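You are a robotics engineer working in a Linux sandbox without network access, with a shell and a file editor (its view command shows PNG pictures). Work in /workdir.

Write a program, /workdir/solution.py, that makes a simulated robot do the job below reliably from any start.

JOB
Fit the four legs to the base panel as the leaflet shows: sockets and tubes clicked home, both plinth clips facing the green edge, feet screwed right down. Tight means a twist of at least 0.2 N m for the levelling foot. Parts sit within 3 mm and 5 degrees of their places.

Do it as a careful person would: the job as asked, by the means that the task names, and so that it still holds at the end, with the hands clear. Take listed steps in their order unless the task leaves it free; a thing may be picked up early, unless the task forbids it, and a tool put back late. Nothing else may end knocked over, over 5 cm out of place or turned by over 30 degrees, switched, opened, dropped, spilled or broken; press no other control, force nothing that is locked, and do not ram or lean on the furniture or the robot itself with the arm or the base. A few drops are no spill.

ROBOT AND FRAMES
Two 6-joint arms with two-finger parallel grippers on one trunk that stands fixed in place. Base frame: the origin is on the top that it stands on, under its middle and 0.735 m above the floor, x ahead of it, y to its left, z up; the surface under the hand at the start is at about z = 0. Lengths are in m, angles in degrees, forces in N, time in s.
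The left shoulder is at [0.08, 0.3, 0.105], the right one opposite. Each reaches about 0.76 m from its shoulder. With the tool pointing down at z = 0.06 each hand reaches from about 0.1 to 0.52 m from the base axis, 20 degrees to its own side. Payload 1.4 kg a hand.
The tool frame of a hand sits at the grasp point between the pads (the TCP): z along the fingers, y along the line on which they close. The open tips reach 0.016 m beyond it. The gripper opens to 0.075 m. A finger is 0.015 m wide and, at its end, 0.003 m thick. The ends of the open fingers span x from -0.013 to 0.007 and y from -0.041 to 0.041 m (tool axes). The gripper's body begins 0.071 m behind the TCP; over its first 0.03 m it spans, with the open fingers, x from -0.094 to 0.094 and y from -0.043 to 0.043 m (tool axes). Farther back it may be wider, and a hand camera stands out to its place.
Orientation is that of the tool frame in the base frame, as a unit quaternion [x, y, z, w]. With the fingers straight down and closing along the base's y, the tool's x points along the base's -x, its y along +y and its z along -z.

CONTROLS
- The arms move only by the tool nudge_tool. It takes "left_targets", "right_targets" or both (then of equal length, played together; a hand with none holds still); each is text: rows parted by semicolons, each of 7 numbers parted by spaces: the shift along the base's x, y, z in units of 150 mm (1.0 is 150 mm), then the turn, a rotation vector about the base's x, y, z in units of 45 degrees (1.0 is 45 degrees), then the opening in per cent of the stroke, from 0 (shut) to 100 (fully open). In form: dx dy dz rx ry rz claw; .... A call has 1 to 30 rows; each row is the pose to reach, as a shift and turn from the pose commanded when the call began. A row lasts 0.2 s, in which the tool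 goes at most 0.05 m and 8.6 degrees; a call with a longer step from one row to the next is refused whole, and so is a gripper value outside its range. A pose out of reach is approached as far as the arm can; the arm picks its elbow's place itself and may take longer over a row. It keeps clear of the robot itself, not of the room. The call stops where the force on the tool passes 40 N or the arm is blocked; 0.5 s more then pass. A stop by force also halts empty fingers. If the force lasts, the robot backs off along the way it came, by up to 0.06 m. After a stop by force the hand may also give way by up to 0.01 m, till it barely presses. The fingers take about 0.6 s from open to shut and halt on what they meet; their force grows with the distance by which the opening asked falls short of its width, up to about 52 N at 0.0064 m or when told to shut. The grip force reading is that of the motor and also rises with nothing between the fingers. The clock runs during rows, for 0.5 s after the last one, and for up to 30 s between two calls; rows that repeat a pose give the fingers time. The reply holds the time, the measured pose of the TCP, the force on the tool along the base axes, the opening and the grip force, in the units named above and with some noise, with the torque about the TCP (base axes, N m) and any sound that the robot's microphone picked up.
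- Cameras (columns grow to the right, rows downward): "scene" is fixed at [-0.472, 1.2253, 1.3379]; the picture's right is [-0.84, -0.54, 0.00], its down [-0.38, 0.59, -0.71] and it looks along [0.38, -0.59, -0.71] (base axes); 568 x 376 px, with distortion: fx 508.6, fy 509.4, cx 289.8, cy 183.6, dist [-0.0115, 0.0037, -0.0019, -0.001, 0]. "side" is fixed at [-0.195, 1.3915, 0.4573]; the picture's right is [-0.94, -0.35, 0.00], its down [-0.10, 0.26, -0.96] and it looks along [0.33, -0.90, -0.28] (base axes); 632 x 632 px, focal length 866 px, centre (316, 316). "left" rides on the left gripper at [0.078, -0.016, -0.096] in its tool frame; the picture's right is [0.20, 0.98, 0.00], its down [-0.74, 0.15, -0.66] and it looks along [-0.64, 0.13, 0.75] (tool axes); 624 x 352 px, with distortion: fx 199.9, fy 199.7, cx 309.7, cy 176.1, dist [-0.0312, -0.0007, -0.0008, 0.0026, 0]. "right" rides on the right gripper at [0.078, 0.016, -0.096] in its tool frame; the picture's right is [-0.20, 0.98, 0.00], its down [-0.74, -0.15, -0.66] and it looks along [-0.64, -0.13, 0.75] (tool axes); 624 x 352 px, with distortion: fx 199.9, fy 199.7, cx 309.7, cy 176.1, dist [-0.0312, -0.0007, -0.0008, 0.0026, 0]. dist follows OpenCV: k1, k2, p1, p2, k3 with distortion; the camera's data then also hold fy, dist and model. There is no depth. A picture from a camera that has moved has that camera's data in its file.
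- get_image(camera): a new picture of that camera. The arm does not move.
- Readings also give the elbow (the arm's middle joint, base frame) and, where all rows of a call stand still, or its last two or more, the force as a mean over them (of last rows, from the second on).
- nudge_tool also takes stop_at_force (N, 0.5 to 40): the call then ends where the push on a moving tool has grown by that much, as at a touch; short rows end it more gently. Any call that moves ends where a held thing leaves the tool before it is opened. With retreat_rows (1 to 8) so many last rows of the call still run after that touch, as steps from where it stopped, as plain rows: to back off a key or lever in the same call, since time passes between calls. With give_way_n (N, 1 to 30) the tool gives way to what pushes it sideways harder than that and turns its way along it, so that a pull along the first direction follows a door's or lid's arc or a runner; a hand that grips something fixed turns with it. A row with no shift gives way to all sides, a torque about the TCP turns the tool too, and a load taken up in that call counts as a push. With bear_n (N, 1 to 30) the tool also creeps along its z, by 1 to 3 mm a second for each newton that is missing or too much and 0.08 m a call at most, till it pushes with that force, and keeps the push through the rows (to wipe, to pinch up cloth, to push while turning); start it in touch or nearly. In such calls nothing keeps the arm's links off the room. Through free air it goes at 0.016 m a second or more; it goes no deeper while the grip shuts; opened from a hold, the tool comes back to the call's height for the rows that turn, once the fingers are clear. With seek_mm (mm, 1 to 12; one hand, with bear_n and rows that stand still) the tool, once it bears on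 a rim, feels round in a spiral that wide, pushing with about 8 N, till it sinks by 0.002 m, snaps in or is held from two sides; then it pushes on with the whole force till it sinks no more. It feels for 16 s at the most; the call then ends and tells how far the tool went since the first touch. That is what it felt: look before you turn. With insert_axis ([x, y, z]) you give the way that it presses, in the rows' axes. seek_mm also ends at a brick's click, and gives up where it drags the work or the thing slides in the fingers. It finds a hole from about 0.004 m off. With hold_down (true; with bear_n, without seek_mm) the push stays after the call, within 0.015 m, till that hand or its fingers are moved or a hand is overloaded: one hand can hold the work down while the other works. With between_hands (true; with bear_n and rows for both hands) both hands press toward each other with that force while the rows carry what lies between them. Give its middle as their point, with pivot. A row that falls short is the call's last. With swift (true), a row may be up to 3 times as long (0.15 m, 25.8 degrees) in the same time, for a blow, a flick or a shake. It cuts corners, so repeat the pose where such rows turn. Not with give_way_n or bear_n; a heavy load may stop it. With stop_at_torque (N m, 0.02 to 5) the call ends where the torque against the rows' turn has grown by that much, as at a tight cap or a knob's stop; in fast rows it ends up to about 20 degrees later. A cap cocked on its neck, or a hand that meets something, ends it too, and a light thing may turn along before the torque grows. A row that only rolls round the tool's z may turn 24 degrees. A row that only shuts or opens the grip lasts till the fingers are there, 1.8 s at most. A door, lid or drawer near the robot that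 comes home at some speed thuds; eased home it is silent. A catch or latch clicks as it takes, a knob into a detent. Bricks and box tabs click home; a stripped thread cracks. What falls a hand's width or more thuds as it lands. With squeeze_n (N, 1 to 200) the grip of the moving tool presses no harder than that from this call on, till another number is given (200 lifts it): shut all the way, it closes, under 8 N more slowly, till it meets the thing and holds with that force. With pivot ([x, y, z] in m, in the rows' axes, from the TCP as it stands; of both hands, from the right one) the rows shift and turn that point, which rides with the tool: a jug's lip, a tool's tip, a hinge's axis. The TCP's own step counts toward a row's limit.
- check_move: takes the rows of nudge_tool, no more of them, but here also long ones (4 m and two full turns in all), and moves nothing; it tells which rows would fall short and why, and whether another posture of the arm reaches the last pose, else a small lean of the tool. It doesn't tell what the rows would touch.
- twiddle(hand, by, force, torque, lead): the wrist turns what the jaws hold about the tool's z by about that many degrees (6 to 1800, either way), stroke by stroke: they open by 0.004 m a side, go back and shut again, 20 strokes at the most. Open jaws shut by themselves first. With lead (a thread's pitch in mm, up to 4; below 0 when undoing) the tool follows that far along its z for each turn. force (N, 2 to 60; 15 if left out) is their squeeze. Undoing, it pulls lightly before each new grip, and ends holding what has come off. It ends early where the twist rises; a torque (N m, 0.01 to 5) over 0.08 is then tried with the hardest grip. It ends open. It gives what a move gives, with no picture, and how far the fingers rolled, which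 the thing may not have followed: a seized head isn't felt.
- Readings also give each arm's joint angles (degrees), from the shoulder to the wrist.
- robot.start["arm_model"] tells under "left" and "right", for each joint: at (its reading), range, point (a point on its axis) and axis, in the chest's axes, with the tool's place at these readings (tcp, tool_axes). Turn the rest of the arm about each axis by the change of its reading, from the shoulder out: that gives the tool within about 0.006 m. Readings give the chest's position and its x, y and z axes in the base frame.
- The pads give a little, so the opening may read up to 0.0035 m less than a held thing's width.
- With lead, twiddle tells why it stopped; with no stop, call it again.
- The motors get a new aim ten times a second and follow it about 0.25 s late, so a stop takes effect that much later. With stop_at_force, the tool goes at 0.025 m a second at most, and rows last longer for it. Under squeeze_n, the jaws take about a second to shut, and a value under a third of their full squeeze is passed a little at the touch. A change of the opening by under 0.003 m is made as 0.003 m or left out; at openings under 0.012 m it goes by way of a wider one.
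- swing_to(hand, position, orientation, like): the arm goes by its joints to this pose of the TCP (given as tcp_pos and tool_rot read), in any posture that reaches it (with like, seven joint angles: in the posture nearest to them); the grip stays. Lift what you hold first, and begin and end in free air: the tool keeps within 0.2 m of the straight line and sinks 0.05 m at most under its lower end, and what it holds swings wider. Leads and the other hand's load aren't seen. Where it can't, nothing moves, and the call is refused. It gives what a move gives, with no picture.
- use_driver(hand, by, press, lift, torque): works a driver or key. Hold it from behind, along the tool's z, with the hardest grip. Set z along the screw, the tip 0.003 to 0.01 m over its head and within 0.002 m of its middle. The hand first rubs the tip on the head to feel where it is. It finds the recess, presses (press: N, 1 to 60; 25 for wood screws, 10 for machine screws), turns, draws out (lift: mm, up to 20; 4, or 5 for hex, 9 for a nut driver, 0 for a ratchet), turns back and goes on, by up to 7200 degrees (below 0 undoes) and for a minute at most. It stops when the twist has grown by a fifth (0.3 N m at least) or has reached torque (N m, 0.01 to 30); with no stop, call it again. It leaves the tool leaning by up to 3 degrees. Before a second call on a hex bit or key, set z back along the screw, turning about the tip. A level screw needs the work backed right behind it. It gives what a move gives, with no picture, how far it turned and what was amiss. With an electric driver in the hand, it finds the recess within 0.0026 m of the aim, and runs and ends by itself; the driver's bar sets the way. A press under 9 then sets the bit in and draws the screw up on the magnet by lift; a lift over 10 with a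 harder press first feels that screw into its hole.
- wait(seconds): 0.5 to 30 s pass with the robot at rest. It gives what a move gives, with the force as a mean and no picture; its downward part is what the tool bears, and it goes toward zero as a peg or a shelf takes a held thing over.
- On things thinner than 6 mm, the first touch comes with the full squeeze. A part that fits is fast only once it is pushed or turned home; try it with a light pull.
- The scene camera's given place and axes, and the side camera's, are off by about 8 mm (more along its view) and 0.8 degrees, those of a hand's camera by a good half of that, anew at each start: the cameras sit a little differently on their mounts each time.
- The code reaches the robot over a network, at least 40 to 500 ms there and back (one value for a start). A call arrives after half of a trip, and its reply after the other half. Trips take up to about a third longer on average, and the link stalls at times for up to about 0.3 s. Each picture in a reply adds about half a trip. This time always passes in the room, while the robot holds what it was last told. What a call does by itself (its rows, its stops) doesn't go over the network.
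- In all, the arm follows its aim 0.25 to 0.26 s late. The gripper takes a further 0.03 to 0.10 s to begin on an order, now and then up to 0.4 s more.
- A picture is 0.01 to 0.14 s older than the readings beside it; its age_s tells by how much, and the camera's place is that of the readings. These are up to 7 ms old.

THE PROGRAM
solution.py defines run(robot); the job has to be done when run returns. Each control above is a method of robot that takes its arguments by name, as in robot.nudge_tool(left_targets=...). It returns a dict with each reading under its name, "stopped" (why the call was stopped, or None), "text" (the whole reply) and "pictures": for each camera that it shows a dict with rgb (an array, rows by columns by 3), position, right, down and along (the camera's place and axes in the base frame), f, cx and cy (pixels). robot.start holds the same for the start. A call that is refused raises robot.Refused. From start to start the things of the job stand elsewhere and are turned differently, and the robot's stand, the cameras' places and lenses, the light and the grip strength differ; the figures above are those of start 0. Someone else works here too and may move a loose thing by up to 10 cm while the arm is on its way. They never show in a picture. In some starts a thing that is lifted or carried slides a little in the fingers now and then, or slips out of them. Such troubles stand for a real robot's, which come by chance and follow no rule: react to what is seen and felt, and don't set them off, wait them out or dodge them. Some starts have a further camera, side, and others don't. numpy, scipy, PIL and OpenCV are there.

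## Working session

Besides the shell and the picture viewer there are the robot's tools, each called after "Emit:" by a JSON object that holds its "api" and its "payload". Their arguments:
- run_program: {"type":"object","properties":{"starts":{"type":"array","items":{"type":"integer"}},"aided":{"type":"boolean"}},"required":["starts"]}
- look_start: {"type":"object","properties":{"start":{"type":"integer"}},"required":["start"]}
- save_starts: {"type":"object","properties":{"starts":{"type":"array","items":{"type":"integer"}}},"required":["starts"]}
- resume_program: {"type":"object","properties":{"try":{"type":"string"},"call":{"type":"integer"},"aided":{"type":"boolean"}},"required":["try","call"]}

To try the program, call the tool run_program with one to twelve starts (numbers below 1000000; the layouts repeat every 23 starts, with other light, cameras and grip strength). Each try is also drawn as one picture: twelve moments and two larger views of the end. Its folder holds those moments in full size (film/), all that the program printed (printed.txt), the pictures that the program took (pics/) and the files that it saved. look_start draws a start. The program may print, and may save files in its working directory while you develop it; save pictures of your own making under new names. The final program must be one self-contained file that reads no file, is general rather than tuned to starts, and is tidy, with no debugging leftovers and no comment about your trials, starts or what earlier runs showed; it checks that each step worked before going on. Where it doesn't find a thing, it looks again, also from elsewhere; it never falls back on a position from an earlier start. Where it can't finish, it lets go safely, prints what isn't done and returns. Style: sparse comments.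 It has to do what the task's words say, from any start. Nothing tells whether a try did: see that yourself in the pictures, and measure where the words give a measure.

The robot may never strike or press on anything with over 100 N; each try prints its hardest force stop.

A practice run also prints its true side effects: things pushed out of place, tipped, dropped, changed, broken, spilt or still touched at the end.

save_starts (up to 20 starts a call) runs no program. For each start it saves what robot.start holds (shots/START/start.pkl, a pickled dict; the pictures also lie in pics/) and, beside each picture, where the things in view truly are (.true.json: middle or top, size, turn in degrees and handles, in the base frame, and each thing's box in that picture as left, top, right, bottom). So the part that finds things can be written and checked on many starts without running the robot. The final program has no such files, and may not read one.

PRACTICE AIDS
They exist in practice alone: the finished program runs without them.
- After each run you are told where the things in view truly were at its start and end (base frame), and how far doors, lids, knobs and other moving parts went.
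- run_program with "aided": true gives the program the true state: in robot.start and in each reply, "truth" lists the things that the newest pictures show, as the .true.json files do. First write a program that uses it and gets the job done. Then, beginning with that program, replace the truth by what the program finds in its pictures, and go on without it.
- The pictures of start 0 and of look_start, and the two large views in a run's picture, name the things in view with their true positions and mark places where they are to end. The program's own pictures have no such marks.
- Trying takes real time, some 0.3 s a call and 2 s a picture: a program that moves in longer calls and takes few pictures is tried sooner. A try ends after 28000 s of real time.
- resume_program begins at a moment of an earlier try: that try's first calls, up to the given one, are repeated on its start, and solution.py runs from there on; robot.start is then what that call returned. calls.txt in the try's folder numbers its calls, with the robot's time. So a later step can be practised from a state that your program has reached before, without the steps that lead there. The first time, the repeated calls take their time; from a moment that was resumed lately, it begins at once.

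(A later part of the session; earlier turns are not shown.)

Emit:
{"api": "run_program", "payload": {"starts": [151,152,153,154,155,156,157,158,159,160,161,162], "aided": false}}

```text
start 151: the program ran to its end; ended at 2085 s after 1276 calls; force stops 0; side effects: none; picture: runs/040_start151/film.png
truly, at the start (base frame, m): plinth clip middle [0.558, 0.436, 0.009], turned -87.0 degrees; plinth clip middle [0.531, -0.238, 0.009], turned 20.0 degrees; leg socket middle [0.151, 0.234, 0.022], turned -111.0 degrees; leg tube middle [0.274, 0.364, 0.017], turned 15.0 degrees; levelling foot middle [0.152, 0.369, 0.021], turned -1.0 degrees; leg socket middle [0.134, -0.14, 0.022], turned -44.0 degrees; leg tube middle [0.219, -0.334, 0.017], turned 17.0 degrees; levelling foot middle [0.363, -0.348, 0.021], turned -87.0 degrees; leg socket middle [0.462, 0.323, 0.022], turned -69.0 degrees; leg tube middle [0.345, 0.481, 0.017], turned 99.0 degrees; levelling foot middle [0.464, 0.481, 0.021], turned -65.0 degrees; leg socket middle [0.351, -0.134, 0.028], turned -95.0 degrees; leg tube middle [0.291, -0.251, 0.017], turned -179.0 degrees; levelling foot middle [0.47, -0.146, 0.021], turned 109.0 degrees; long green tile middle [0.14, 0.654, 0.009], turned 0.0 degrees; square cream tile middle [0.249, 0.654, 0.009], turned 0.0 degrees
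truly, at the end (base frame, m): plinth clip middle [0.268, 0.15, 0.059], turned -90.0 degrees; plinth clip middle [0.268, -0.02, 0.059], turned -92.0 degrees; leg socket middle [0.275, 0.15, 0.028], turned -165.0 degrees; leg tube middle [0.455, 0.15, 0.077], turned 115.0 degrees; levelling foot middle [0.274, 0.15, 0.122], turned 108.0 degrees; leg socket middle [0.274, -0.02, 0.028], turned -39.0 degrees; leg tube middle [0.274, -0.02, 0.077], turned 167.0 degrees; levelling foot middle [0.455, -0.02, 0.122], turned -144.0 degrees; leg socket middle [0.455, 0.15, 0.028], turned -169.0 degrees; leg tube middle [0.275, 0.15, 0.077], turned -162.0 degrees; levelling foot middle [0.455, 0.15, 0.122], turned -168.0 degrees; leg socket middle [0.454, -0.02, 0.028], turned -161.0 degrees; leg tube middle [0.455, -0.02, 0.077], turned 34.0 degrees; levelling foot middle [0.274, -0.02, 0.122], turned -173.0 degrees; long green tile middle [0.14, 0.654, 0.009], turned 0.0 degrees; grid yoke middle [0.235, -0.475, 0.022], turned -90.0 degrees
Tightened the front right foot with 0.40 N m.
Tightened the front left foot with 0.41 N m.
Tightened the back right foot with 0.43 N m.
Tightened the back left foot with 0.43 N m.
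All four legs are fitted.

start 152: the program ran to its end; ended at 2660 s after 1307 calls; force stops 0; side effects: none; picture: runs/040_start152/film.png
truly, at the start (base frame, m): plinth clip middle [0.626, 0.276, 0.009], turned -170.0 degrees; plinth clip middle [0.603, -0.284, 0.009], turned 112.0 degrees; leg socket middle [0.222, 0.164, 0.028], turned -77.0 degrees; leg tube middle [0.412, 0.281, 0.017], turned 124.0 degrees; levelling foot middle [0.215, 0.305, 0.021], turned -115.0 degrees; leg socket middle [0.115, -0.122, 0.022], turned -1.0 degrees; leg tube middle [0.203, -0.408, 0.017], turned 106.0 degrees; levelling foot middle [0.66, -0.379, 0.021], turned 43.0 degrees; leg socket middle [0.311, 0.185, 0.028], turned -77.0 degrees; leg tube middle [0.388, 0.405, 0.017], turned 146.0 degrees; levelling foot middle [0.443, 0.163, 0.021], turned 72.0 degrees; leg socket middle [0.46, -0.293, 0.028], turned -101.0 degrees; leg tube middle [0.321, -0.411, 0.017], turned 129.0 degrees; levelling foot middle [0.509, -0.391, 0.021], turned 113.0 degrees; grid yoke middle [0.235, -0.575, 0.022], turned -90.0 degrees; grid yoke middle [0.313, -0.575, 0.022], turned -90.0 degrees
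truly, at the end (base frame, m): plinth clip middle [0.269, 0.051, 0.059], turned -91.0 degrees; plinth clip middle [0.268, -0.12, 0.059], turned -91.0 degrees; leg socket middle [0.275, 0.051, 0.028], turned -103.0 degrees; leg tube middle [0.456, 0.05, 0.077], turned 145.0 degrees; levelling foot middle [0.275, 0.051, 0.122], turned -163.0 degrees; leg socket middle [0.274, -0.119, 0.028], turned -8.0 degrees; leg tube middle [0.455, -0.12, 0.077], turned -160.0 degrees; levelling foot middle [0.455, -0.12, 0.122], turned 35.0 degrees; leg socket middle [0.455, 0.05, 0.028], turned -91.0 degrees; leg tube middle [0.275, 0.051, 0.077], turned 32.0 degrees; levelling foot middle [0.457, 0.05, 0.122], turned 32.0 degrees; leg socket middle [0.455, -0.12, 0.028], turned -135.0 degrees; leg tube middle [0.274, -0.119, 0.077], turned -82.0 degrees; levelling foot middle [0.274, -0.119, 0.122], turned -149.0 degrees; long green tile middle [0.14, 0.554, 0.009], turned 0.0 degrees; long green tile middle [0.14, 0.623, 0.009], turned 0.0 degrees
Tightened the front right foot with 0.37 N m.
Tightened the front left foot with 0.37 N m.
Tightened the back right foot with 0.36 N m.
Tightened the back left foot with 0.36 N m.
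All four legs are fitted.

start 153: the program ran to its end; ended at 2138 s after 1327 calls; force stops 0; side effects: none; picture: runs/040_start153/film.png
truly, at the start (base frame, m): plinth clip middle [0.365, 0.373, 0.009], turned 82.0 degrees; plinth clip middle [0.591, -0.166, 0.009], turned -17.0 degrees; leg socket middle [0.185, 0.352, 0.028], turned -83.0 degrees; leg tube middle [0.167, 0.483, 0.017], turned 164.0 degrees; levelling foot middle [0.524, 0.468, 0.021], turned 16.0 degrees; leg socket middle [0.237, -0.057, 0.022], turned -166.0 degrees; leg tube middle [0.069, -0.119, 0.017], turned -55.0 degrees; levelling foot middle [0.314, -0.247, 0.021], turned -157.0 degrees; leg socket middle [0.276, 0.364, 0.028], turned -83.0 degrees; leg tube middle [0.427, 0.546, 0.017], turned -5.0 degrees; levelling foot middle [0.642, 0.568, 0.021], turned -61.0 degrees; leg socket middle [0.421, -0.068, 0.028], turned -90.0 degrees; leg tube middle [0.271, -0.189, 0.017], turned -21.0 degrees; levelling foot middle [0.43, -0.209, 0.021], turned -127.0 degrees; face plate middle [0.44, -0.375, 0.022], turned -90.0 degrees; plate rest middle [0.36, -0.375, 0.009], turned -90.0 degrees
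truly, at the end (base frame, m): plinth clip middle [0.268, 0.25, 0.059], turned -91.0 degrees; plinth clip middle [0.268, 0.08, 0.059], turned -90.0 degrees; leg socket middle [0.274, 0.251, 0.028], turned -156.0 degrees; leg tube middle [0.274, 0.251, 0.077], turned -144.0 degrees; levelling foot middle [0.455, 0.25, 0.122], turned -27.0 degrees; leg socket middle [0.274, 0.08, 0.028], turned -159.0 degrees; leg tube middle [0.454, 0.08, 0.077], turned -157.0 degrees; levelling foot middle [0.274, 0.251, 0.122], turned -31.0 degrees; leg socket middle [0.455, 0.25, 0.028], turned 174.0 degrees; leg tube middle [0.455, 0.25, 0.077], turned 101.0 degrees; levelling foot middle [0.455, 0.08, 0.122], turned -168.0 degrees; leg socket middle [0.454, 0.08, 0.028], turned -94.0 degrees; leg tube middle [0.274, 0.081, 0.077], turned -168.0 degrees; levelling foot middle [0.274, 0.081, 0.122], turned -24.0 degrees; grid yoke middle [0.235, -0.375, 0.022], turned -90.0 degrees; socket block middle [0.229, 0.358, 0.009], turned -83.0 degrees
Setback: the tube has moved
Tightened the front right foot with 0.38 N m.
Tightened the front left foot with 0.37 N m.
Tightened the back right foot with 0.35 N m.
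Tightened the back left foot with 0.39 N m.
All four legs are fitted.

start 154: the program ran to its end; ended at 2486 s after 1495 calls; force stops 0; side effects: none; picture: runs/040_start154/film.png
truly, at the start (base frame, m): plinth clip middle [0.458, 0.427, 0.009], turned -112.0 degrees; plinth clip middle [0.514, -0.161, 0.009], turned -113.0 degrees; leg socket middle [0.206, 0.391, 0.028], turned -87.0 degrees; leg tube middle [0.247, 0.509, 0.017], turned 162.0 degrees; levelling foot middle [0.117, 0.472, 0.021], turned 109.0 degrees; leg socket middle [0.114, -0.005, 0.022], turned -4.0 degrees; leg tube middle [0.09, -0.115, 0.017], turned -178.0 degrees; levelling foot middle [0.63, -0.147, 0.021], turned -172.0 degrees; leg socket middle [0.298, 0.397, 0.028], turned -87.0 degrees; leg tube middle [0.415, 0.566, 0.017], turned -50.0 degrees; levelling foot middle [0.598, 0.54, 0.021], turned 91.0 degrees; leg socket middle [0.424, -0.03, 0.028], turned -79.0 degrees; leg tube middle [0.243, -0.192, 0.017], turned 81.0 degrees; levelling foot middle [0.415, -0.18, 0.021], turned -39.0 degrees; face plate middle [0.44, -0.375, 0.022], turned -90.0 degrees; plate rest middle [0.36, -0.375, 0.009], turned -90.0 degrees
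truly, at the end (base frame, m): plinth clip middle [0.268, 0.25, 0.059], turned -91.0 degrees; plinth clip middle [0.268, 0.08, 0.059], turned -91.0 degrees; leg socket middle [0.455, 0.25, 0.028], turned 119.0 degrees; leg tube middle [0.455, 0.08, 0.077], turned 94.0 degrees; levelling foot middle [0.275, 0.25, 0.122], turned 46.0 degrees; leg socket middle [0.275, 0.25, 0.028], turned 34.0 degrees; leg tube middle [0.455, 0.25, 0.077], turned 46.0 degrees; levelling foot middle [0.455, 0.08, 0.122], turned 133.0 degrees; leg socket middle [0.455, 0.08, 0.028], turned 118.0 degrees; leg tube middle [0.275, 0.25, 0.077], turned -153.0 degrees; levelling foot middle [0.455, 0.25, 0.122], turned 16.0 degrees; leg socket middle [0.275, 0.08, 0.028], turned -60.0 degrees; leg tube middle [0.275, 0.08, 0.077], turned 59.0 degrees; levelling foot middle [0.275, 0.08, 0.122], turned 48.0 degrees; grid yoke middle [0.235, -0.375, 0.022], turned -90.0 degrees; socket block middle [0.251, 0.394, 0.009], turned -87.0 degrees
Setback: the right arm cannot reach there
Setback: the tube does not go in
Tightened the front right foot with 0.42 N m.
Tightened the front left foot with 0.43 N m.
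Tightened the back right foot with 0.34 N m.
Tightened the back left foot with 0.39 N m.
All four legs are fitted.

start 155: the program ran to its end; ended at 2119 s after 1327 calls; force stops 0; side effects: none; picture: runs/040_start155/film.png
truly, at the start (base frame, m): plinth clip middle [0.504, 0.438, 0.009], turned -9.0 degrees; plinth clip middle [0.578, -0.219, 0.009], turned 165.0 degrees; leg socket middle [0.172, 0.296, 0.022], turned 119.0 degrees; leg tube middle [0.147, 0.445, 0.017], turned -161.0 degrees; levelling foot middle [0.472, 0.296, 0.021], turned 130.0 degrees; leg socket middle [0.115, -0.151, 0.022], turned -69.0 degrees; leg tube middle [0.181, -0.238, 0.017], turned -9.0 degrees; levelling foot middle [0.165, -0.027, 0.021], turned 113.0 degrees; leg socket middle [0.356, 0.287, 0.028], turned -90.0 degrees; leg tube middle [0.357, 0.448, 0.017], turned -131.0 degrees; levelling foot middle [0.631, 0.39, 0.021], turned 55.0 degrees; leg socket middle [0.353, -0.138, 0.028], turned -92.0 degrees; leg tube middle [0.378, -0.288, 0.017], turned -152.0 degrees; levelling foot middle [0.562, -0.324, 0.021], turned -38.0 degrees; socket block middle [0.31, 0.287, 0.009], turned -90.0 degrees; face plate middle [0.44, -0.475, 0.022], turned -90.0 degrees
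truly, at the end (base frame, m): plinth clip middle [0.267, -0.019, 0.059], turned -90.0 degrees; plinth clip middle [0.268, 0.151, 0.059], turned -91.0 degrees; leg socket middle [0.275, 0.151, 0.028], turned 27.0 degrees; leg tube middle [0.275, 0.151, 0.077], turned -176.0 degrees; levelling foot middle [0.275, 0.151, 0.122], turned 144.0 degrees; leg socket middle [0.274, -0.019, 0.028], turned -43.0 degrees; leg tube middle [0.455, -0.02, 0.077], turned -170.0 degrees; levelling foot middle [0.274, -0.019, 0.122], turned 178.0 degrees; leg socket middle [0.455, 0.15, 0.028], turned 113.0 degrees; leg tube middle [0.455, 0.15, 0.077], turned 84.0 degrees; levelling foot middle [0.455, 0.15, 0.122], turned -75.0 degrees; leg socket middle [0.454, -0.02, 0.028], turned 178.0 degrees; leg tube middle [0.274, -0.019, 0.077], turned -59.0 degrees; levelling foot middle [0.455, -0.019, 0.122], turned -33.0 degrees; long green tile middle [0.14, 0.654, 0.009], turned 0.0 degrees; grid yoke middle [0.235, -0.475, 0.022], turned -90.0 degrees
Tightened the front right foot with 0.42 N m.
Tightened the front left foot with 0.44 N m.
Setback: the foot has moved
Tightened the back right foot with 0.36 N m.
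Tightened the back left foot with 0.40 N m.
All four legs are fitted.

start 156: the program ran to its end; ended at 2313 s after 1293 calls; force stops 0; side effects: none; picture: runs/040_start156/film.png
truly, at the start (base frame, m): plinth clip middle [0.45, 0.387, 0.009], turned 101.0 degrees; plinth clip middle [0.599, -0.317, 0.009], turned -153.0 degrees; leg socket middle [0.291, 0.251, 0.022], turned -169.0 degrees; leg tube middle [0.2, 0.412, 0.017], turned -104.0 degrees; levelling foot middle [0.579, 0.446, 0.021], turned 113.0 degrees; leg socket middle [0.206, -0.127, 0.028], turned -103.0 degrees; leg tube middle [0.262, -0.309, 0.017], turned 12.0 degrees; levelling foot middle [0.492, -0.251, 0.021], turned 149.0 degrees; leg socket middle [0.448, 0.292, 0.028], turned -73.0 degrees; leg tube middle [0.331, 0.445, 0.017], turned 164.0 degrees; levelling foot middle [0.655, 0.343, 0.021], turned -177.0 degrees; leg socket middle [0.296, -0.147, 0.028], turned -103.0 degrees; leg tube middle [0.45, -0.345, 0.017], turned -179.0 degrees; levelling foot middle [0.377, -0.25, 0.021], turned 45.0 degrees; square cream tile middle [0.249, 0.654, 0.009], turned 0.0 degrees; long green tile middle [0.14, 0.654, 0.009], turned 0.0 degrees
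truly, at the end (base frame, m): plinth clip middle [0.268, -0.02, 0.059], turned -90.0 degrees; plinth clip middle [0.268, 0.15, 0.059], turned -90.0 degrees; leg socket middle [0.454, -0.02, 0.028], turned 14.0 degrees; leg tube middle [0.455, 0.15, 0.077], turned 22.0 degrees; levelling foot middle [0.274, 0.151, 0.122], turned 134.0 degrees; leg socket middle [0.275, 0.151, 0.028], turned -70.0 degrees; leg tube middle [0.274, -0.019, 0.077], turned 169.0 degrees; levelling foot middle [0.454, -0.02, 0.122], turned 129.0 degrees; leg socket middle [0.455, 0.15, 0.028], turned -153.0 degrees; leg tube middle [0.274, 0.151, 0.077], turned 82.0 degrees; levelling foot middle [0.455, 0.151, 0.122], turned 130.0 degrees; leg socket middle [0.274, -0.019, 0.028], turned -75.0 degrees; leg tube middle [0.454, -0.02, 0.077], turned 71.0 degrees; levelling foot middle [0.274, -0.019, 0.122], turned 151.0 degrees; long green tile middle [0.14, 0.654, 0.009], turned 0.0 degrees; grid yoke middle [0.235, -0.475, 0.022], turned -90.0 degrees
Tightened the front right foot with 0.30 N m.
Tightened the front left foot with 0.29 N m.
Tightened the back right foot with 0.34 N m.
Tightened the back left foot with 0.39 N m.
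All four legs are fitted.

start 157: the program ran to its end; ended at 2659 s after 1345 calls; force stops 0; side effects: none; picture: runs/040_start157/film.png
truly, at the start (base frame, m): plinth clip middle [0.454, 0.536, 0.009], turned -130.0 degrees; plinth clip middle [0.55, -0.245, 0.009], turned 125.0 degrees; leg socket middle [0.184, 0.357, 0.028], turned -77.0 degrees; leg tube middle [0.235, 0.453, 0.054], turned -89.0 degrees; levelling foot middle [0.301, 0.592, 0.021], turned -57.0 degrees; leg socket middle [0.293, -0.023, 0.028], turned -105.0 degrees; leg tube middle [0.185, -0.137, 0.017], turned -72.0 degrees; levelling foot middle [0.506, -0.112, 0.021], turned 16.0 degrees; leg socket middle [0.4, 0.37, 0.022], turned 39.0 degrees; leg tube middle [0.439, 0.471, 0.017], turned -8.0 degrees; levelling foot middle [0.596, 0.482, 0.021], turned -118.0 degrees; leg socket middle [0.382, -0.046, 0.028], turned -105.0 degrees; leg tube middle [0.295, -0.184, 0.054], turned -53.0 degrees; levelling foot middle [0.421, -0.244, 0.021], turned -74.0 degrees; face plate middle [0.44, -0.375, 0.022], turned -90.0 degrees; plate rest middle [0.36, -0.375, 0.009], turned -90.0 degrees
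truly, at the end (base frame, m): plinth clip middle [0.268, 0.25, 0.059], turned -89.0 degrees; plinth clip middle [0.268, 0.08, 0.059], turned -90.0 degrees; leg socket middle [0.275, 0.25, 0.028], turned -155.0 degrees; leg tube middle [0.274, 0.08, 0.077], turned -172.0 degrees; levelling foot middle [0.455, 0.08, 0.122], turned 171.0 degrees; leg socket middle [0.274, 0.08, 0.028], turned -85.0 degrees; leg tube middle [0.455, 0.08, 0.077], turned 168.0 degrees; levelling foot middle [0.274, 0.25, 0.122], turned 84.0 degrees; leg socket middle [0.455, 0.25, 0.028], turned -48.0 degrees; leg tube middle [0.274, 0.25, 0.077], turned -81.0 degrees; levelling foot middle [0.455, 0.25, 0.122], turned -115.0 degrees; leg socket middle [0.455, 0.08, 0.028], turned -141.0 degrees; leg tube middle [0.455, 0.25, 0.077], turned -12.0 degrees; levelling foot middle [0.274, 0.08, 0.122], turned 32.0 degrees; grid yoke middle [0.235, -0.375, 0.022], turned -90.0 degrees; socket block middle [0.229, 0.367, 0.009], turned -77.0 degrees
Tightened the front right foot with 0.30 N m.
Tightened the front left foot with 0.39 N m.
Tightened the back right foot with 0.32 N m.
Setback: the left arm stopped in row 7 (left hand): the held thing left the tool; the commanded pose is now the measured one
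Setback: the foot has moved
Tightened the back left foot with 0.39 N m.
All four legs are fitted.

start 158: the program ran to its end; ended at 2118 s after 1276 calls; force stops 0; side effects: none; picture: runs/040_start158/film.png
truly, at the start (base frame, m): plinth clip middle [0.528, 0.53, 0.009], turned -14.0 degrees; plinth clip middle [0.51, -0.248, 0.009], turned -65.0 degrees; leg socket middle [0.133, 0.402, 0.022], turned -18.0 degrees; leg tube middle [0.18, 0.516, 0.017], turned -32.0 degrees; levelling foot middle [0.385, 0.485, 0.021], turned 166.0 degrees; leg socket middle [0.124, 0.055, 0.022], turned -112.0 degrees; leg tube middle [0.261, -0.15, 0.017], turned 138.0 degrees; levelling foot middle [0.61, -0.113, 0.021], turned 58.0 degrees; leg socket middle [0.444, 0.39, 0.028], turned -89.0 degrees; leg tube middle [0.282, 0.538, 0.017], turned 91.0 degrees; levelling foot middle [0.405, 0.606, 0.021], turned 161.0 degrees; leg socket middle [0.385, -0.026, 0.028], turned -91.0 degrees; leg tube middle [0.384, -0.176, 0.017], turned -52.0 degrees; levelling foot middle [0.286, -0.248, 0.021], turned -177.0 degrees; face plate middle [0.44, -0.375, 0.022], turned -90.0 degrees; plate rest middle [0.36, -0.375, 0.009], turned -90.0 degrees
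truly, at the end (base frame, m): plinth clip middle [0.268, 0.25, 0.059], turned -90.0 degrees; plinth clip middle [0.268, 0.08, 0.059], turned -92.0 degrees; leg socket middle [0.274, 0.081, 0.028], turned -163.0 degrees; leg tube middle [0.274, 0.081, 0.077], turned -164.0 degrees; levelling foot middle [0.455, 0.251, 0.122], turned 105.0 degrees; leg socket middle [0.275, 0.251, 0.028], turned -55.0 degrees; leg tube middle [0.455, 0.251, 0.077], turned 11.0 degrees; levelling foot middle [0.455, 0.08, 0.122], turned 24.0 degrees; leg socket middle [0.455, 0.25, 0.028], turned 157.0 degrees; leg tube middle [0.275, 0.251, 0.077], turned -148.0 degrees; levelling foot middle [0.274, 0.251, 0.122], turned 158.0 degrees; leg socket middle [0.454, 0.08, 0.028], turned 172.0 degrees; leg tube middle [0.455, 0.08, 0.077], turned -151.0 degrees; levelling foot middle [0.274, 0.081, 0.122], turned -102.0 degrees; grid yoke middle [0.235, -0.375, 0.022], turned -90.0 degrees; long green tile middle [0.14, 0.754, 0.009], turned 0.0 degrees
Tightened the front right foot with 0.34 N m.
Tightened the front left foot with 0.38 N m.
Tightened the back right foot with 0.31 N m.
Tightened the back left foot with 0.47 N m.
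All four legs are fitted.

start 159: the program ran to its end; ended at 2155 s after 1265 calls; force stops 0; side effects: none; picture: runs/040_start159/film.png
truly, at the start (base frame, m): plinth clip middle [0.374, 0.617, 0.009], turned -123.0 degrees; plinth clip middle [0.65, -0.194, 0.009], turned -74.0 degrees; leg socket middle [0.261, 0.366, 0.022], turned 140.0 degrees; leg tube middle [0.106, 0.501, 0.017], turned -4.0 degrees; levelling foot middle [0.16, 0.379, 0.021], turned 47.0 degrees; leg socket middle [0.167, -0.075, 0.022], turned -13.0 degrees; leg tube middle [0.155, -0.154, 0.017], turned -15.0 degrees; levelling foot middle [0.561, -0.127, 0.021], turned 98.0 degrees; leg socket middle [0.409, 0.384, 0.028], turned -82.0 degrees; leg tube middle [0.326, 0.513, 0.017], turned 34.0 degrees; levelling foot middle [0.467, 0.478, 0.021], turned -158.0 degrees; leg socket middle [0.315, -0.026, 0.028], turned -78.0 degrees; leg tube middle [0.303, -0.203, 0.017], turned -38.0 degrees; levelling foot middle [0.448, -0.117, 0.021], turned -167.0 degrees; face plate middle [0.44, -0.375, 0.022], turned -90.0 degrees; plate rest middle [0.36, -0.375, 0.009], turned -90.0 degrees
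truly, at the end (base frame, m): plinth clip middle [0.268, 0.251, 0.059], turned -91.0 degrees; plinth clip middle [0.267, 0.08, 0.059], turned -91.0 degrees; leg socket middle [0.275, 0.251, 0.028], turned 131.0 degrees; leg tube middle [0.455, 0.25, 0.077], turned 114.0 degrees; levelling foot middle [0.274, 0.081, 0.122], turned -18.0 degrees; leg socket middle [0.274, 0.081, 0.028], turned 19.0 degrees; leg tube middle [0.454, 0.08, 0.077], turned -166.0 degrees; levelling foot middle [0.454, 0.08, 0.122], turned 109.0 degrees; leg socket middle [0.455, 0.25, 0.028], turned 123.0 degrees; leg tube middle [0.275, 0.251, 0.077], turned -153.0 degrees; levelling foot middle [0.456, 0.251, 0.122], turned 94.0 degrees; leg socket middle [0.454, 0.08, 0.028], turned -93.0 degrees; leg tube middle [0.274, 0.081, 0.077], turned -174.0 degrees; levelling foot middle [0.274, 0.251, 0.122], turned -109.0 degrees; grid yoke middle [0.235, -0.375, 0.022], turned -90.0 degrees; long green tile middle [0.14, 0.754, 0.009], turned 0.0 degrees
Setback: the tube slipped out
Setback: the left arm stopped in row 1 (left hand): the held thing left the tool; the commanded pose is now the measured one
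Tightened the front right foot with 0.41 N m.
Tightened the front left foot with 0.34 N m.
Tightened the back right foot with 0.35 N m.
Tightened the back left foot with 0.43 N m.
All four legs are fitted.

start 160: the program ran to its end; ended at 2154 s after 1337 calls; force stops 0; side effects: none; picture: runs/040_start160/film.png
truly, at the start (base frame, m): plinth clip middle [0.525, 0.4, 0.009], turned -89.0 degrees; plinth clip middle [0.558, -0.257, 0.009], turned -39.0 degrees; leg socket middle [0.144, 0.332, 0.022], turned -81.0 degrees; leg tube middle [0.265, 0.397, 0.017], turned -56.0 degrees; levelling foot middle [0.469, 0.308, 0.021], turned 101.0 degrees; leg socket middle [0.114, 0.015, 0.022], turned -99.0 degrees; leg tube middle [0.187, -0.241, 0.017], turned -114.0 degrees; levelling foot middle [0.408, -0.239, 0.021], turned -113.0 degrees; leg socket middle [0.274, 0.255, 0.028], turned -112.0 degrees; leg tube middle [0.394, 0.374, 0.017], turned 171.0 degrees; levelling foot middle [0.177, 0.457, 0.021], turned 157.0 degrees; leg socket middle [0.438, -0.133, 0.022], turned -87.0 degrees; leg tube middle [0.287, -0.291, 0.017], turned -127.0 degrees; levelling foot middle [0.462, -0.346, 0.021], turned -53.0 degrees; socket block middle [0.231, 0.272, 0.009], turned -112.0 degrees; socket block middle [0.336, -0.142, 0.009], turned -87.0 degrees
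truly, at the end (base frame, m): plinth clip middle [0.268, 0.15, 0.059], turned -91.0 degrees; plinth clip middle [0.268, -0.02, 0.059], turned -89.0 degrees; leg socket middle [0.275, 0.15, 0.028], turned 45.0 degrees; leg tube middle [0.275, 0.15, 0.077], turned 171.0 degrees; levelling foot middle [0.455, 0.15, 0.122], turned 84.0 degrees; leg socket middle [0.274, -0.02, 0.028], turned -102.0 degrees; leg tube middle [0.274, -0.02, 0.077], turned -49.0 degrees; levelling foot middle [0.455, -0.02, 0.122], turned -159.0 degrees; leg socket middle [0.455, 0.15, 0.028], turned -154.0 degrees; leg tube middle [0.455, 0.15, 0.077], turned 48.0 degrees; levelling foot middle [0.275, 0.15, 0.122], turned 158.0 degrees; leg socket middle [0.455, -0.02, 0.028], turned -102.0 degrees; leg tube middle [0.455, -0.02, 0.077], turned 37.0 degrees; levelling foot middle [0.274, -0.02, 0.122], turned 61.0 degrees; long green tile middle [0.14, 0.654, 0.009], turned 0.0 degrees; grid yoke middle [0.235, -0.476, 0.022], turned -90.0 degrees
Setback: the tube has moved
Tightened the front right foot with 0.43 N m.
Tightened the front left foot with 0.42 N m.
Tightened the back right foot with 0.33 N m.
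Tightened the back left foot with 0.41 N m.
All four legs are fitted.

start 161: the program ran to its end; ended at 2103 s after 1335 calls; force stops 0; side effects: none; picture: runs/040_start161/film.png
truly, at the start (base frame, m): plinth clip middle [0.351, 0.487, 0.009], turned -33.0 degrees; plinth clip middle [0.627, -0.196, 0.009], turned 88.0 degrees; leg socket middle [0.166, 0.35, 0.022], turned 145.0 degrees; leg tube middle [0.216, 0.5, 0.054], turned -90.0 degrees; levelling foot middle [0.465, 0.459, 0.021], turned -166.0 degrees; leg socket middle [0.297, -0.042, 0.028], turned -81.0 degrees; leg tube middle [0.158, -0.148, 0.017], turned -139.0 degrees; levelling foot middle [0.428, -0.16, 0.021], turned 67.0 degrees; leg socket middle [0.312, 0.351, 0.028], turned -87.0 degrees; leg tube middle [0.281, 0.477, 0.017], turned -89.0 degrees; levelling foot middle [0.307, 0.617, 0.021], turned 45.0 degrees; leg socket middle [0.388, -0.028, 0.028], turned -81.0 degrees; leg tube middle [0.342, -0.229, 0.017], turned 179.0 degrees; levelling foot middle [0.15, -0.044, 0.021], turned 121.0 degrees; face plate middle [0.44, -0.375, 0.022], turned -90.0 degrees; plate rest middle [0.36, -0.375, 0.009], turned -90.0 degrees
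truly, at the end (base frame, m): plinth clip middle [0.267, 0.08, 0.059], turned -91.0 degrees; plinth clip middle [0.268, 0.25, 0.059], turned -90.0 degrees; leg socket middle [0.454, 0.08, 0.028], turned -100.0 degrees; leg tube middle [0.455, 0.25, 0.077], turned 76.0 degrees; levelling foot middle [0.275, 0.25, 0.122], turned -137.0 degrees; leg socket middle [0.275, 0.25, 0.028], turned -42.0 degrees; leg tube middle [0.275, 0.25, 0.077], turned 109.0 degrees; levelling foot middle [0.274, 0.08, 0.122], turned 139.0 degrees; leg socket middle [0.455, 0.25, 0.028], turned 120.0 degrees; leg tube middle [0.274, 0.08, 0.077], turned -147.0 degrees; levelling foot middle [0.454, 0.08, 0.122], turned -30.0 degrees; leg socket middle [0.274, 0.08, 0.028], turned -55.0 degrees; leg tube middle [0.454, 0.08, 0.077], turned 115.0 degrees; levelling foot middle [0.456, 0.25, 0.122], turned 119.0 degrees; grid yoke middle [0.235, -0.375, 0.022], turned -90.0 degrees; socket block middle [0.265, 0.349, 0.009], turned -87.0 degrees
Tightened the front right foot with 0.40 N m.
Tightened the front left foot with 0.39 N m.
Tightened the back right foot with 0.43 N m.
Tightened the back left foot with 0.39 N m.
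All four legs are fitted.

start 162: the program ran to its end; ended at 2204 s after 1339 calls; force stops 0; side effects: none; picture: runs/040_start162/film.png
truly, at the start (base frame, m): plinth clip middle [0.394, 0.508, 0.009], turned 115.0 degrees; plinth clip middle [0.574, -0.153, 0.009], turned 131.0 degrees; leg socket middle [0.153, 0.336, 0.022], turned -83.0 degrees; leg tube middle [0.151, 0.47, 0.017], turned -66.0 degrees; levelling foot middle [0.481, 0.347, 0.021], turned -159.0 degrees; leg socket middle [0.086, 0.061, 0.022], turned 82.0 degrees; leg tube middle [0.168, -0.192, 0.017], turned -10.0 degrees; levelling foot middle [0.407, -0.252, 0.021], turned -100.0 degrees; leg socket middle [0.391, 0.391, 0.028], turned -90.0 degrees; leg tube middle [0.302, 0.499, 0.017], turned -66.0 degrees; levelling foot middle [0.619, 0.436, 0.021], turned 129.0 degrees; leg socket middle [0.282, -0.132, 0.022], turned 89.0 degrees; leg tube middle [0.395, -0.138, 0.017], turned -151.0 degrees; levelling foot middle [0.568, -0.238, 0.021], turned -97.0 degrees; face plate middle [0.44, -0.375, 0.022], turned -90.0 degrees; plate rest middle [0.36, -0.375, 0.009], turned -90.0 degrees
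truly, at the end (base frame, m): plinth clip middle [0.268, 0.079, 0.059], turned -90.0 degrees; plinth clip middle [0.268, 0.25, 0.059], turned -90.0 degrees; leg socket middle [0.275, 0.25, 0.028], turned -69.0 degrees; leg tube middle [0.455, 0.25, 0.077], turned -70.0 degrees; levelling foot middle [0.275, 0.25, 0.122], turned -115.0 degrees; leg socket middle [0.274, 0.08, 0.028], turned 55.0 degrees; leg tube middle [0.274, 0.08, 0.077], turned -171.0 degrees; levelling foot middle [0.274, 0.08, 0.122], turned 19.0 degrees; leg socket middle [0.455, 0.25, 0.028], turned 76.0 degrees; leg tube middle [0.275, 0.25, 0.077], turned 108.0 degrees; levelling foot middle [0.455, 0.25, 0.122], turned 55.0 degrees; leg socket middle [0.454, 0.08, 0.028], turned 124.0 degrees; leg tube middle [0.454, 0.08, 0.077], turned 111.0 degrees; levelling foot middle [0.454, 0.08, 0.122], turned -50.0 degrees; grid yoke middle [0.235, -0.375, 0.022], turned -90.0 degrees; long green tile middle [0.14, 0.754, 0.009], turned 0.0 degrees
Setback: the socket has moved
Tightened the front right foot with 0.38 N m.
Tightened the front left foot with 0.34 N m.
Tightened the back right foot with 0.30 N m.
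Tightened the back left foot with 0.40 N m.
All four legs are fitted.
```

```bash
cd /workdir; md5sum solution.py dev/final_040.txt; ls runs/040_start154 runs/040_start154/film; for s in 151 152 153 154 155 156 157 158 159 160 161 162; do echo "== $s: stops: $(grep -c -i 'stopped\|blocked' runs/040_start$s/calls.txt) thuds: $(grep -c -i 'thud' runs/040_start$s/calls.txt) snaps: $(grep -c -i 'snap' runs/040_start$s/calls.txt) cracks: $(grep -c -i 'crack' runs/040_start$s/calls.txt)"; done; head -5 runs/040_start154/calls.txt | cut -c1-250; grep -n "#" solution.py | head -40
```

```text
1afc466a7aa4a6237ee7fd95ab957522  solution.py
1afc466a7aa4a6237ee7fd95ab957522  dev/final_040.txt
runs/040_start154:
calls.txt
film
film.png
pics
printed.txt
solution.py

runs/040_start154/film:
00_0s.png
01_52s.png
02_142s.png
03_223s.png
04_350s.png
05_656s.png
06_809s.png
07_1113s.png
08_1377s.png
09_1701s.png
10_2321s.png
11_2486s.png
== 151: stops: 0 thuds: 0 snaps: 0 cracks: 0
== 152: stops: 0 thuds: 0 snaps: 0 cracks: 0
== 153: stops: 0 thuds: 0 snaps: 0 cracks: 0
== 154: stops: 0 thuds: 0 snaps: 0 cracks: 0
== 155: stops: 0 thuds: 0 snaps: 0 cracks: 0
== 156: stops: 0 thuds: 0 snaps: 0 cracks: 0
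== 157: stops: 0 thuds: 0 snaps: 0 cracks: 0
== 158: stops: 0 thuds: 0 snaps: 0 cracks: 0
== 159: stops: 0 thuds: 0 snaps: 0 cracks: 0
== 160: stops: 0 thuds: 0 snaps: 0 cracks: 0
== 161: stops: 0 thuds: 0 snaps: 0 cracks: 0
== 162: stops: 0 thuds: 0 snaps: 0 cracks: 0
1 0.9 s swing_to
2 1.9 s swing_to
3 3.4 s nudge_tool
4 7.7 s nudge_tool
5 8.9 s wait
15:# Geometry
84:# Arm kinematics: yaw, shoulder, elbow, wrist pitch, wrist side, roll
192:# Shapes and pictures
426:# What is known of the arms and the parts
831:# Moving an arm
1077:# Keeping clear
1184:# Looking round
1407:# Choosing grasps
1544:# The job
```

View /workdir/runs/040_start154/film.png

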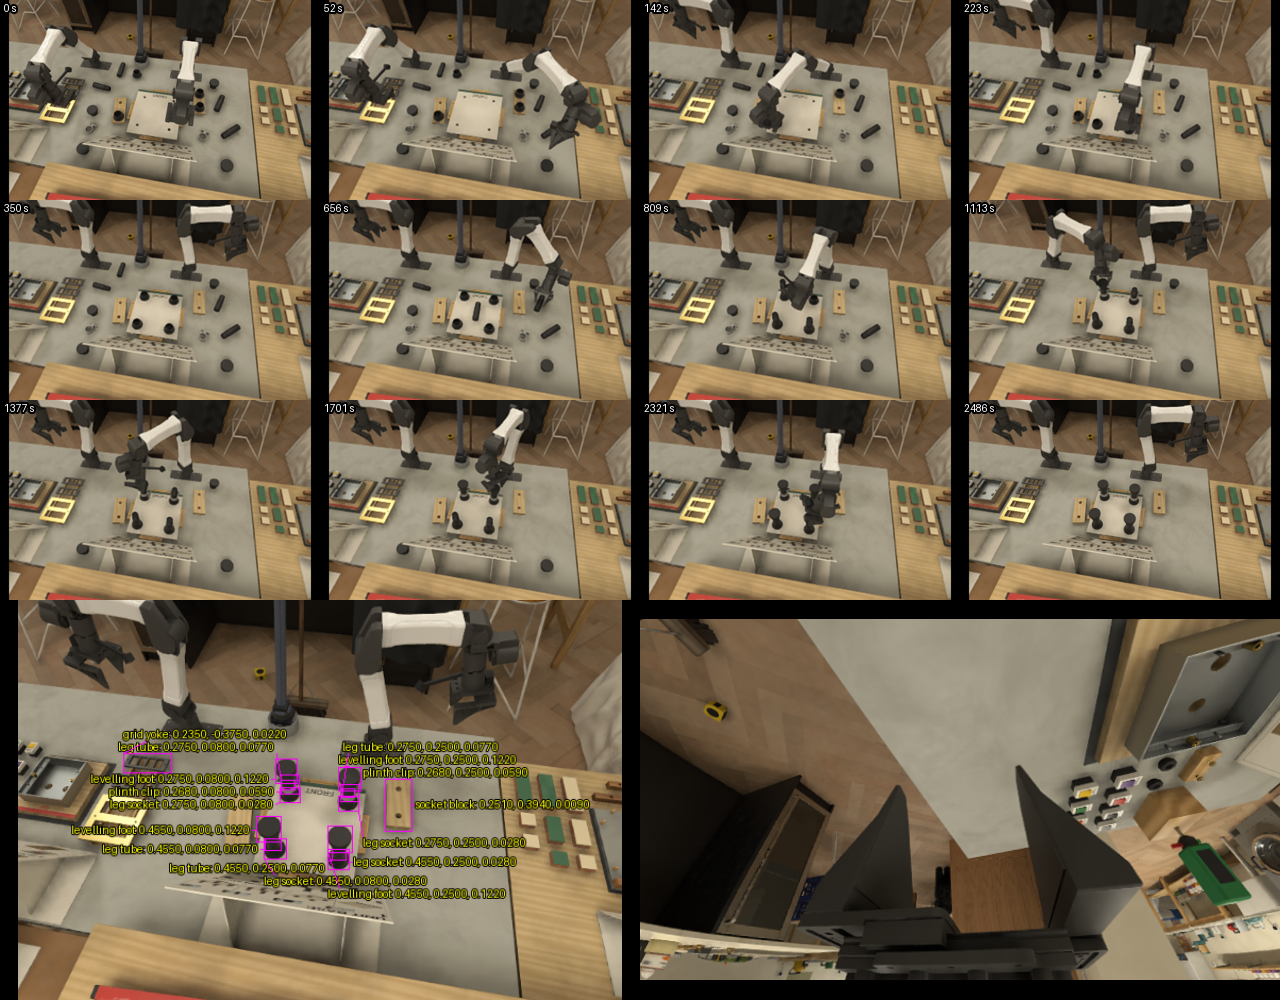

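View /workdir/runs/040_start157/film.png

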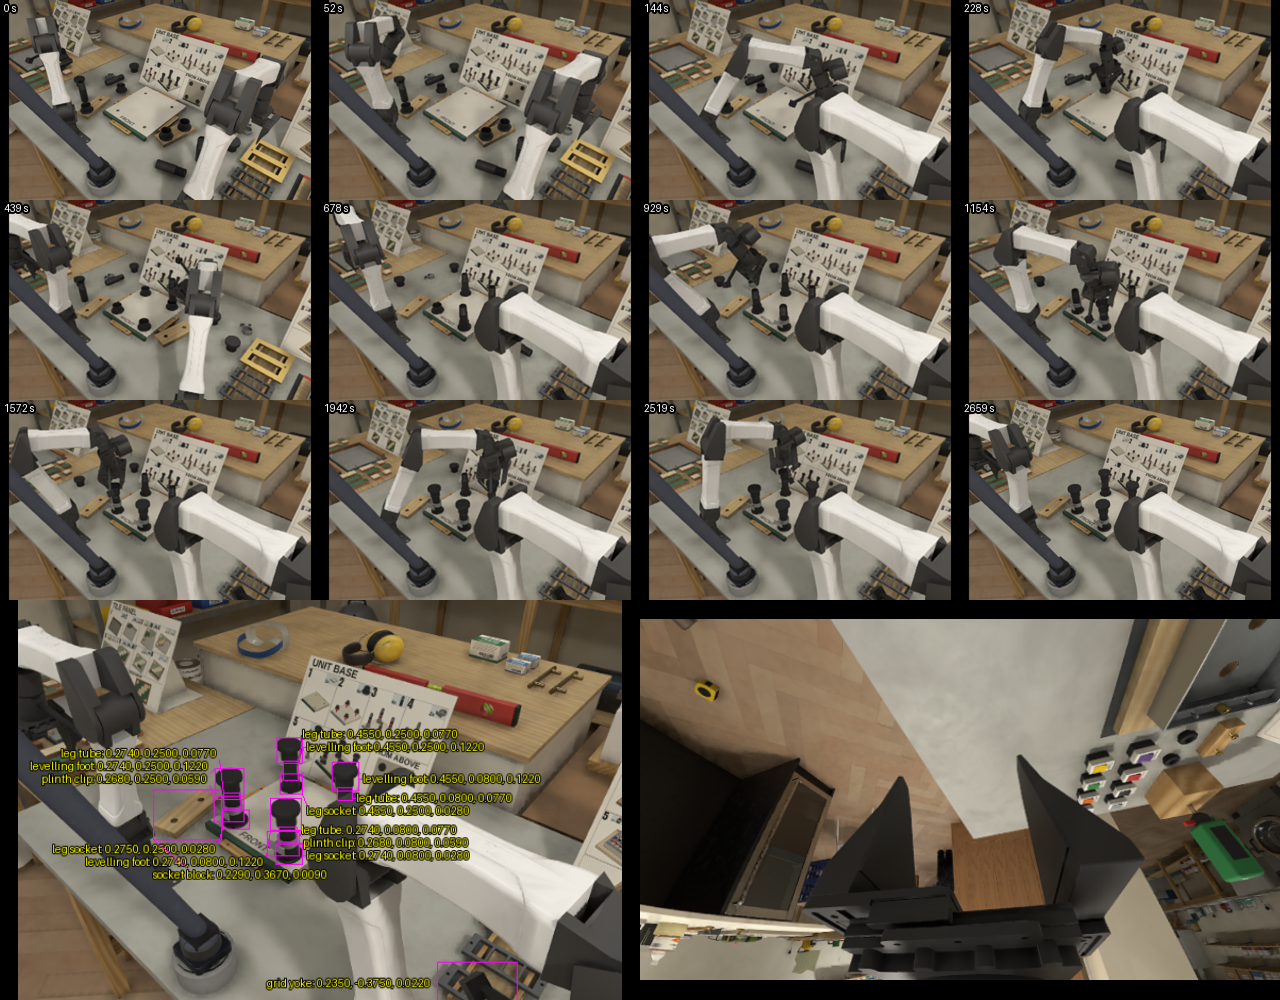

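View /workdir/runs/040_start159/film.png

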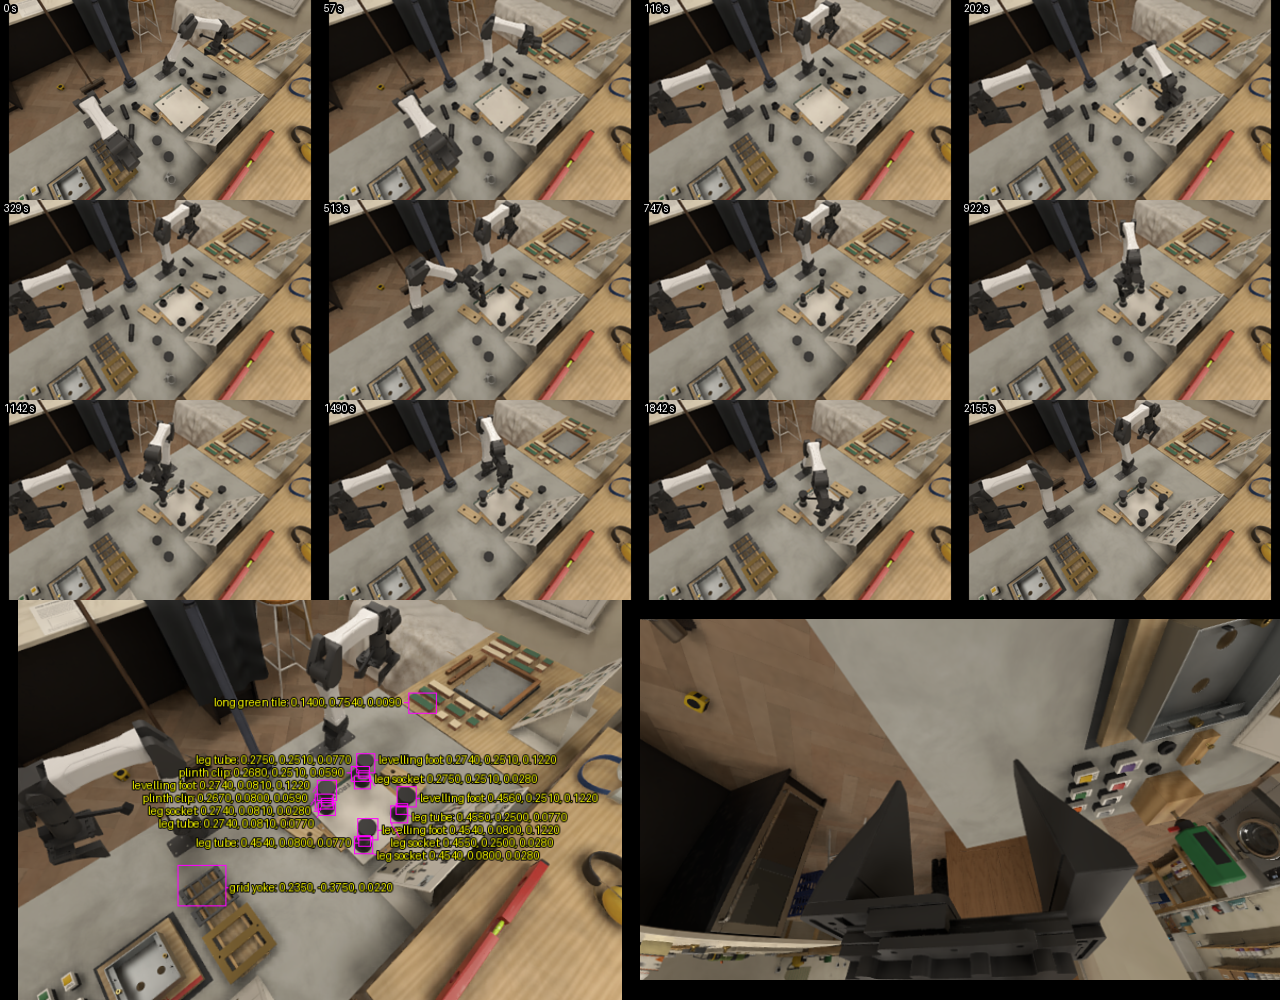

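```bash
cd /workdir; cmp solution.py runs/040_start162/solution.py && echo same; grep -h Setback runs/040_start1*/printed.txt | sort | uniq -c; grep -c Setback runs/040_start1*/printed.txt; grep -h Tightened runs/040_start1*/printed.txt | awk '{print $(NF-2)}' | sort -n | sed -n '1p;$p'; sed -n 1,14p solution.py; grep -n -i "open(\|pickle\|truth\|np.load\|imread\|imwrite" solution.py
```

```text
same
      2 Setback: the foot has moved
      1 Setback: the left arm stopped in row 1 (left hand): the held thing left the tool; the commanded pose is now the measured one
      1 Setback: the left arm stopped in row 7 (left hand): the held thing left the tool; the commanded pose is now the measured one
      1 Setback: the right arm cannot reach there
      1 Setback: the socket has moved
      1 Setback: the tube does not go in
      2 Setback: the tube has moved
      1 Setback: the tube slipped out
runs/040_start151/printed.txt:0
runs/040_start152/printed.txt:0
runs/040_start153/printed.txt:1
runs/040_start154/printed.txt:2
runs/040_start155/printed.txt:1
runs/040_start156/printed.txt:0
runs/040_start157/printed.txt:2
runs/040_start158/printed.txt:0
runs/040_start159/printed.txt:2
runs/040_start160/printed.txt:1
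runs/040_start161/printed.txt:0
runs/040_start162/printed.txt:1
0.29
0.47
"""Fits the four legs to the base panel: sockets, tubes, the two plinth clips, then the feet.

The hand cameras find the panel and the parts, and every picture also refines the arms' true geometry."""
import re

import cv2
import numpy as np
from scipy.optimize import linear_sum_assignment
from scipy.spatial.transform import Rotation as Rot

DEG = np.pi / 180
EX, EY, EZ = np.eye(3)
```

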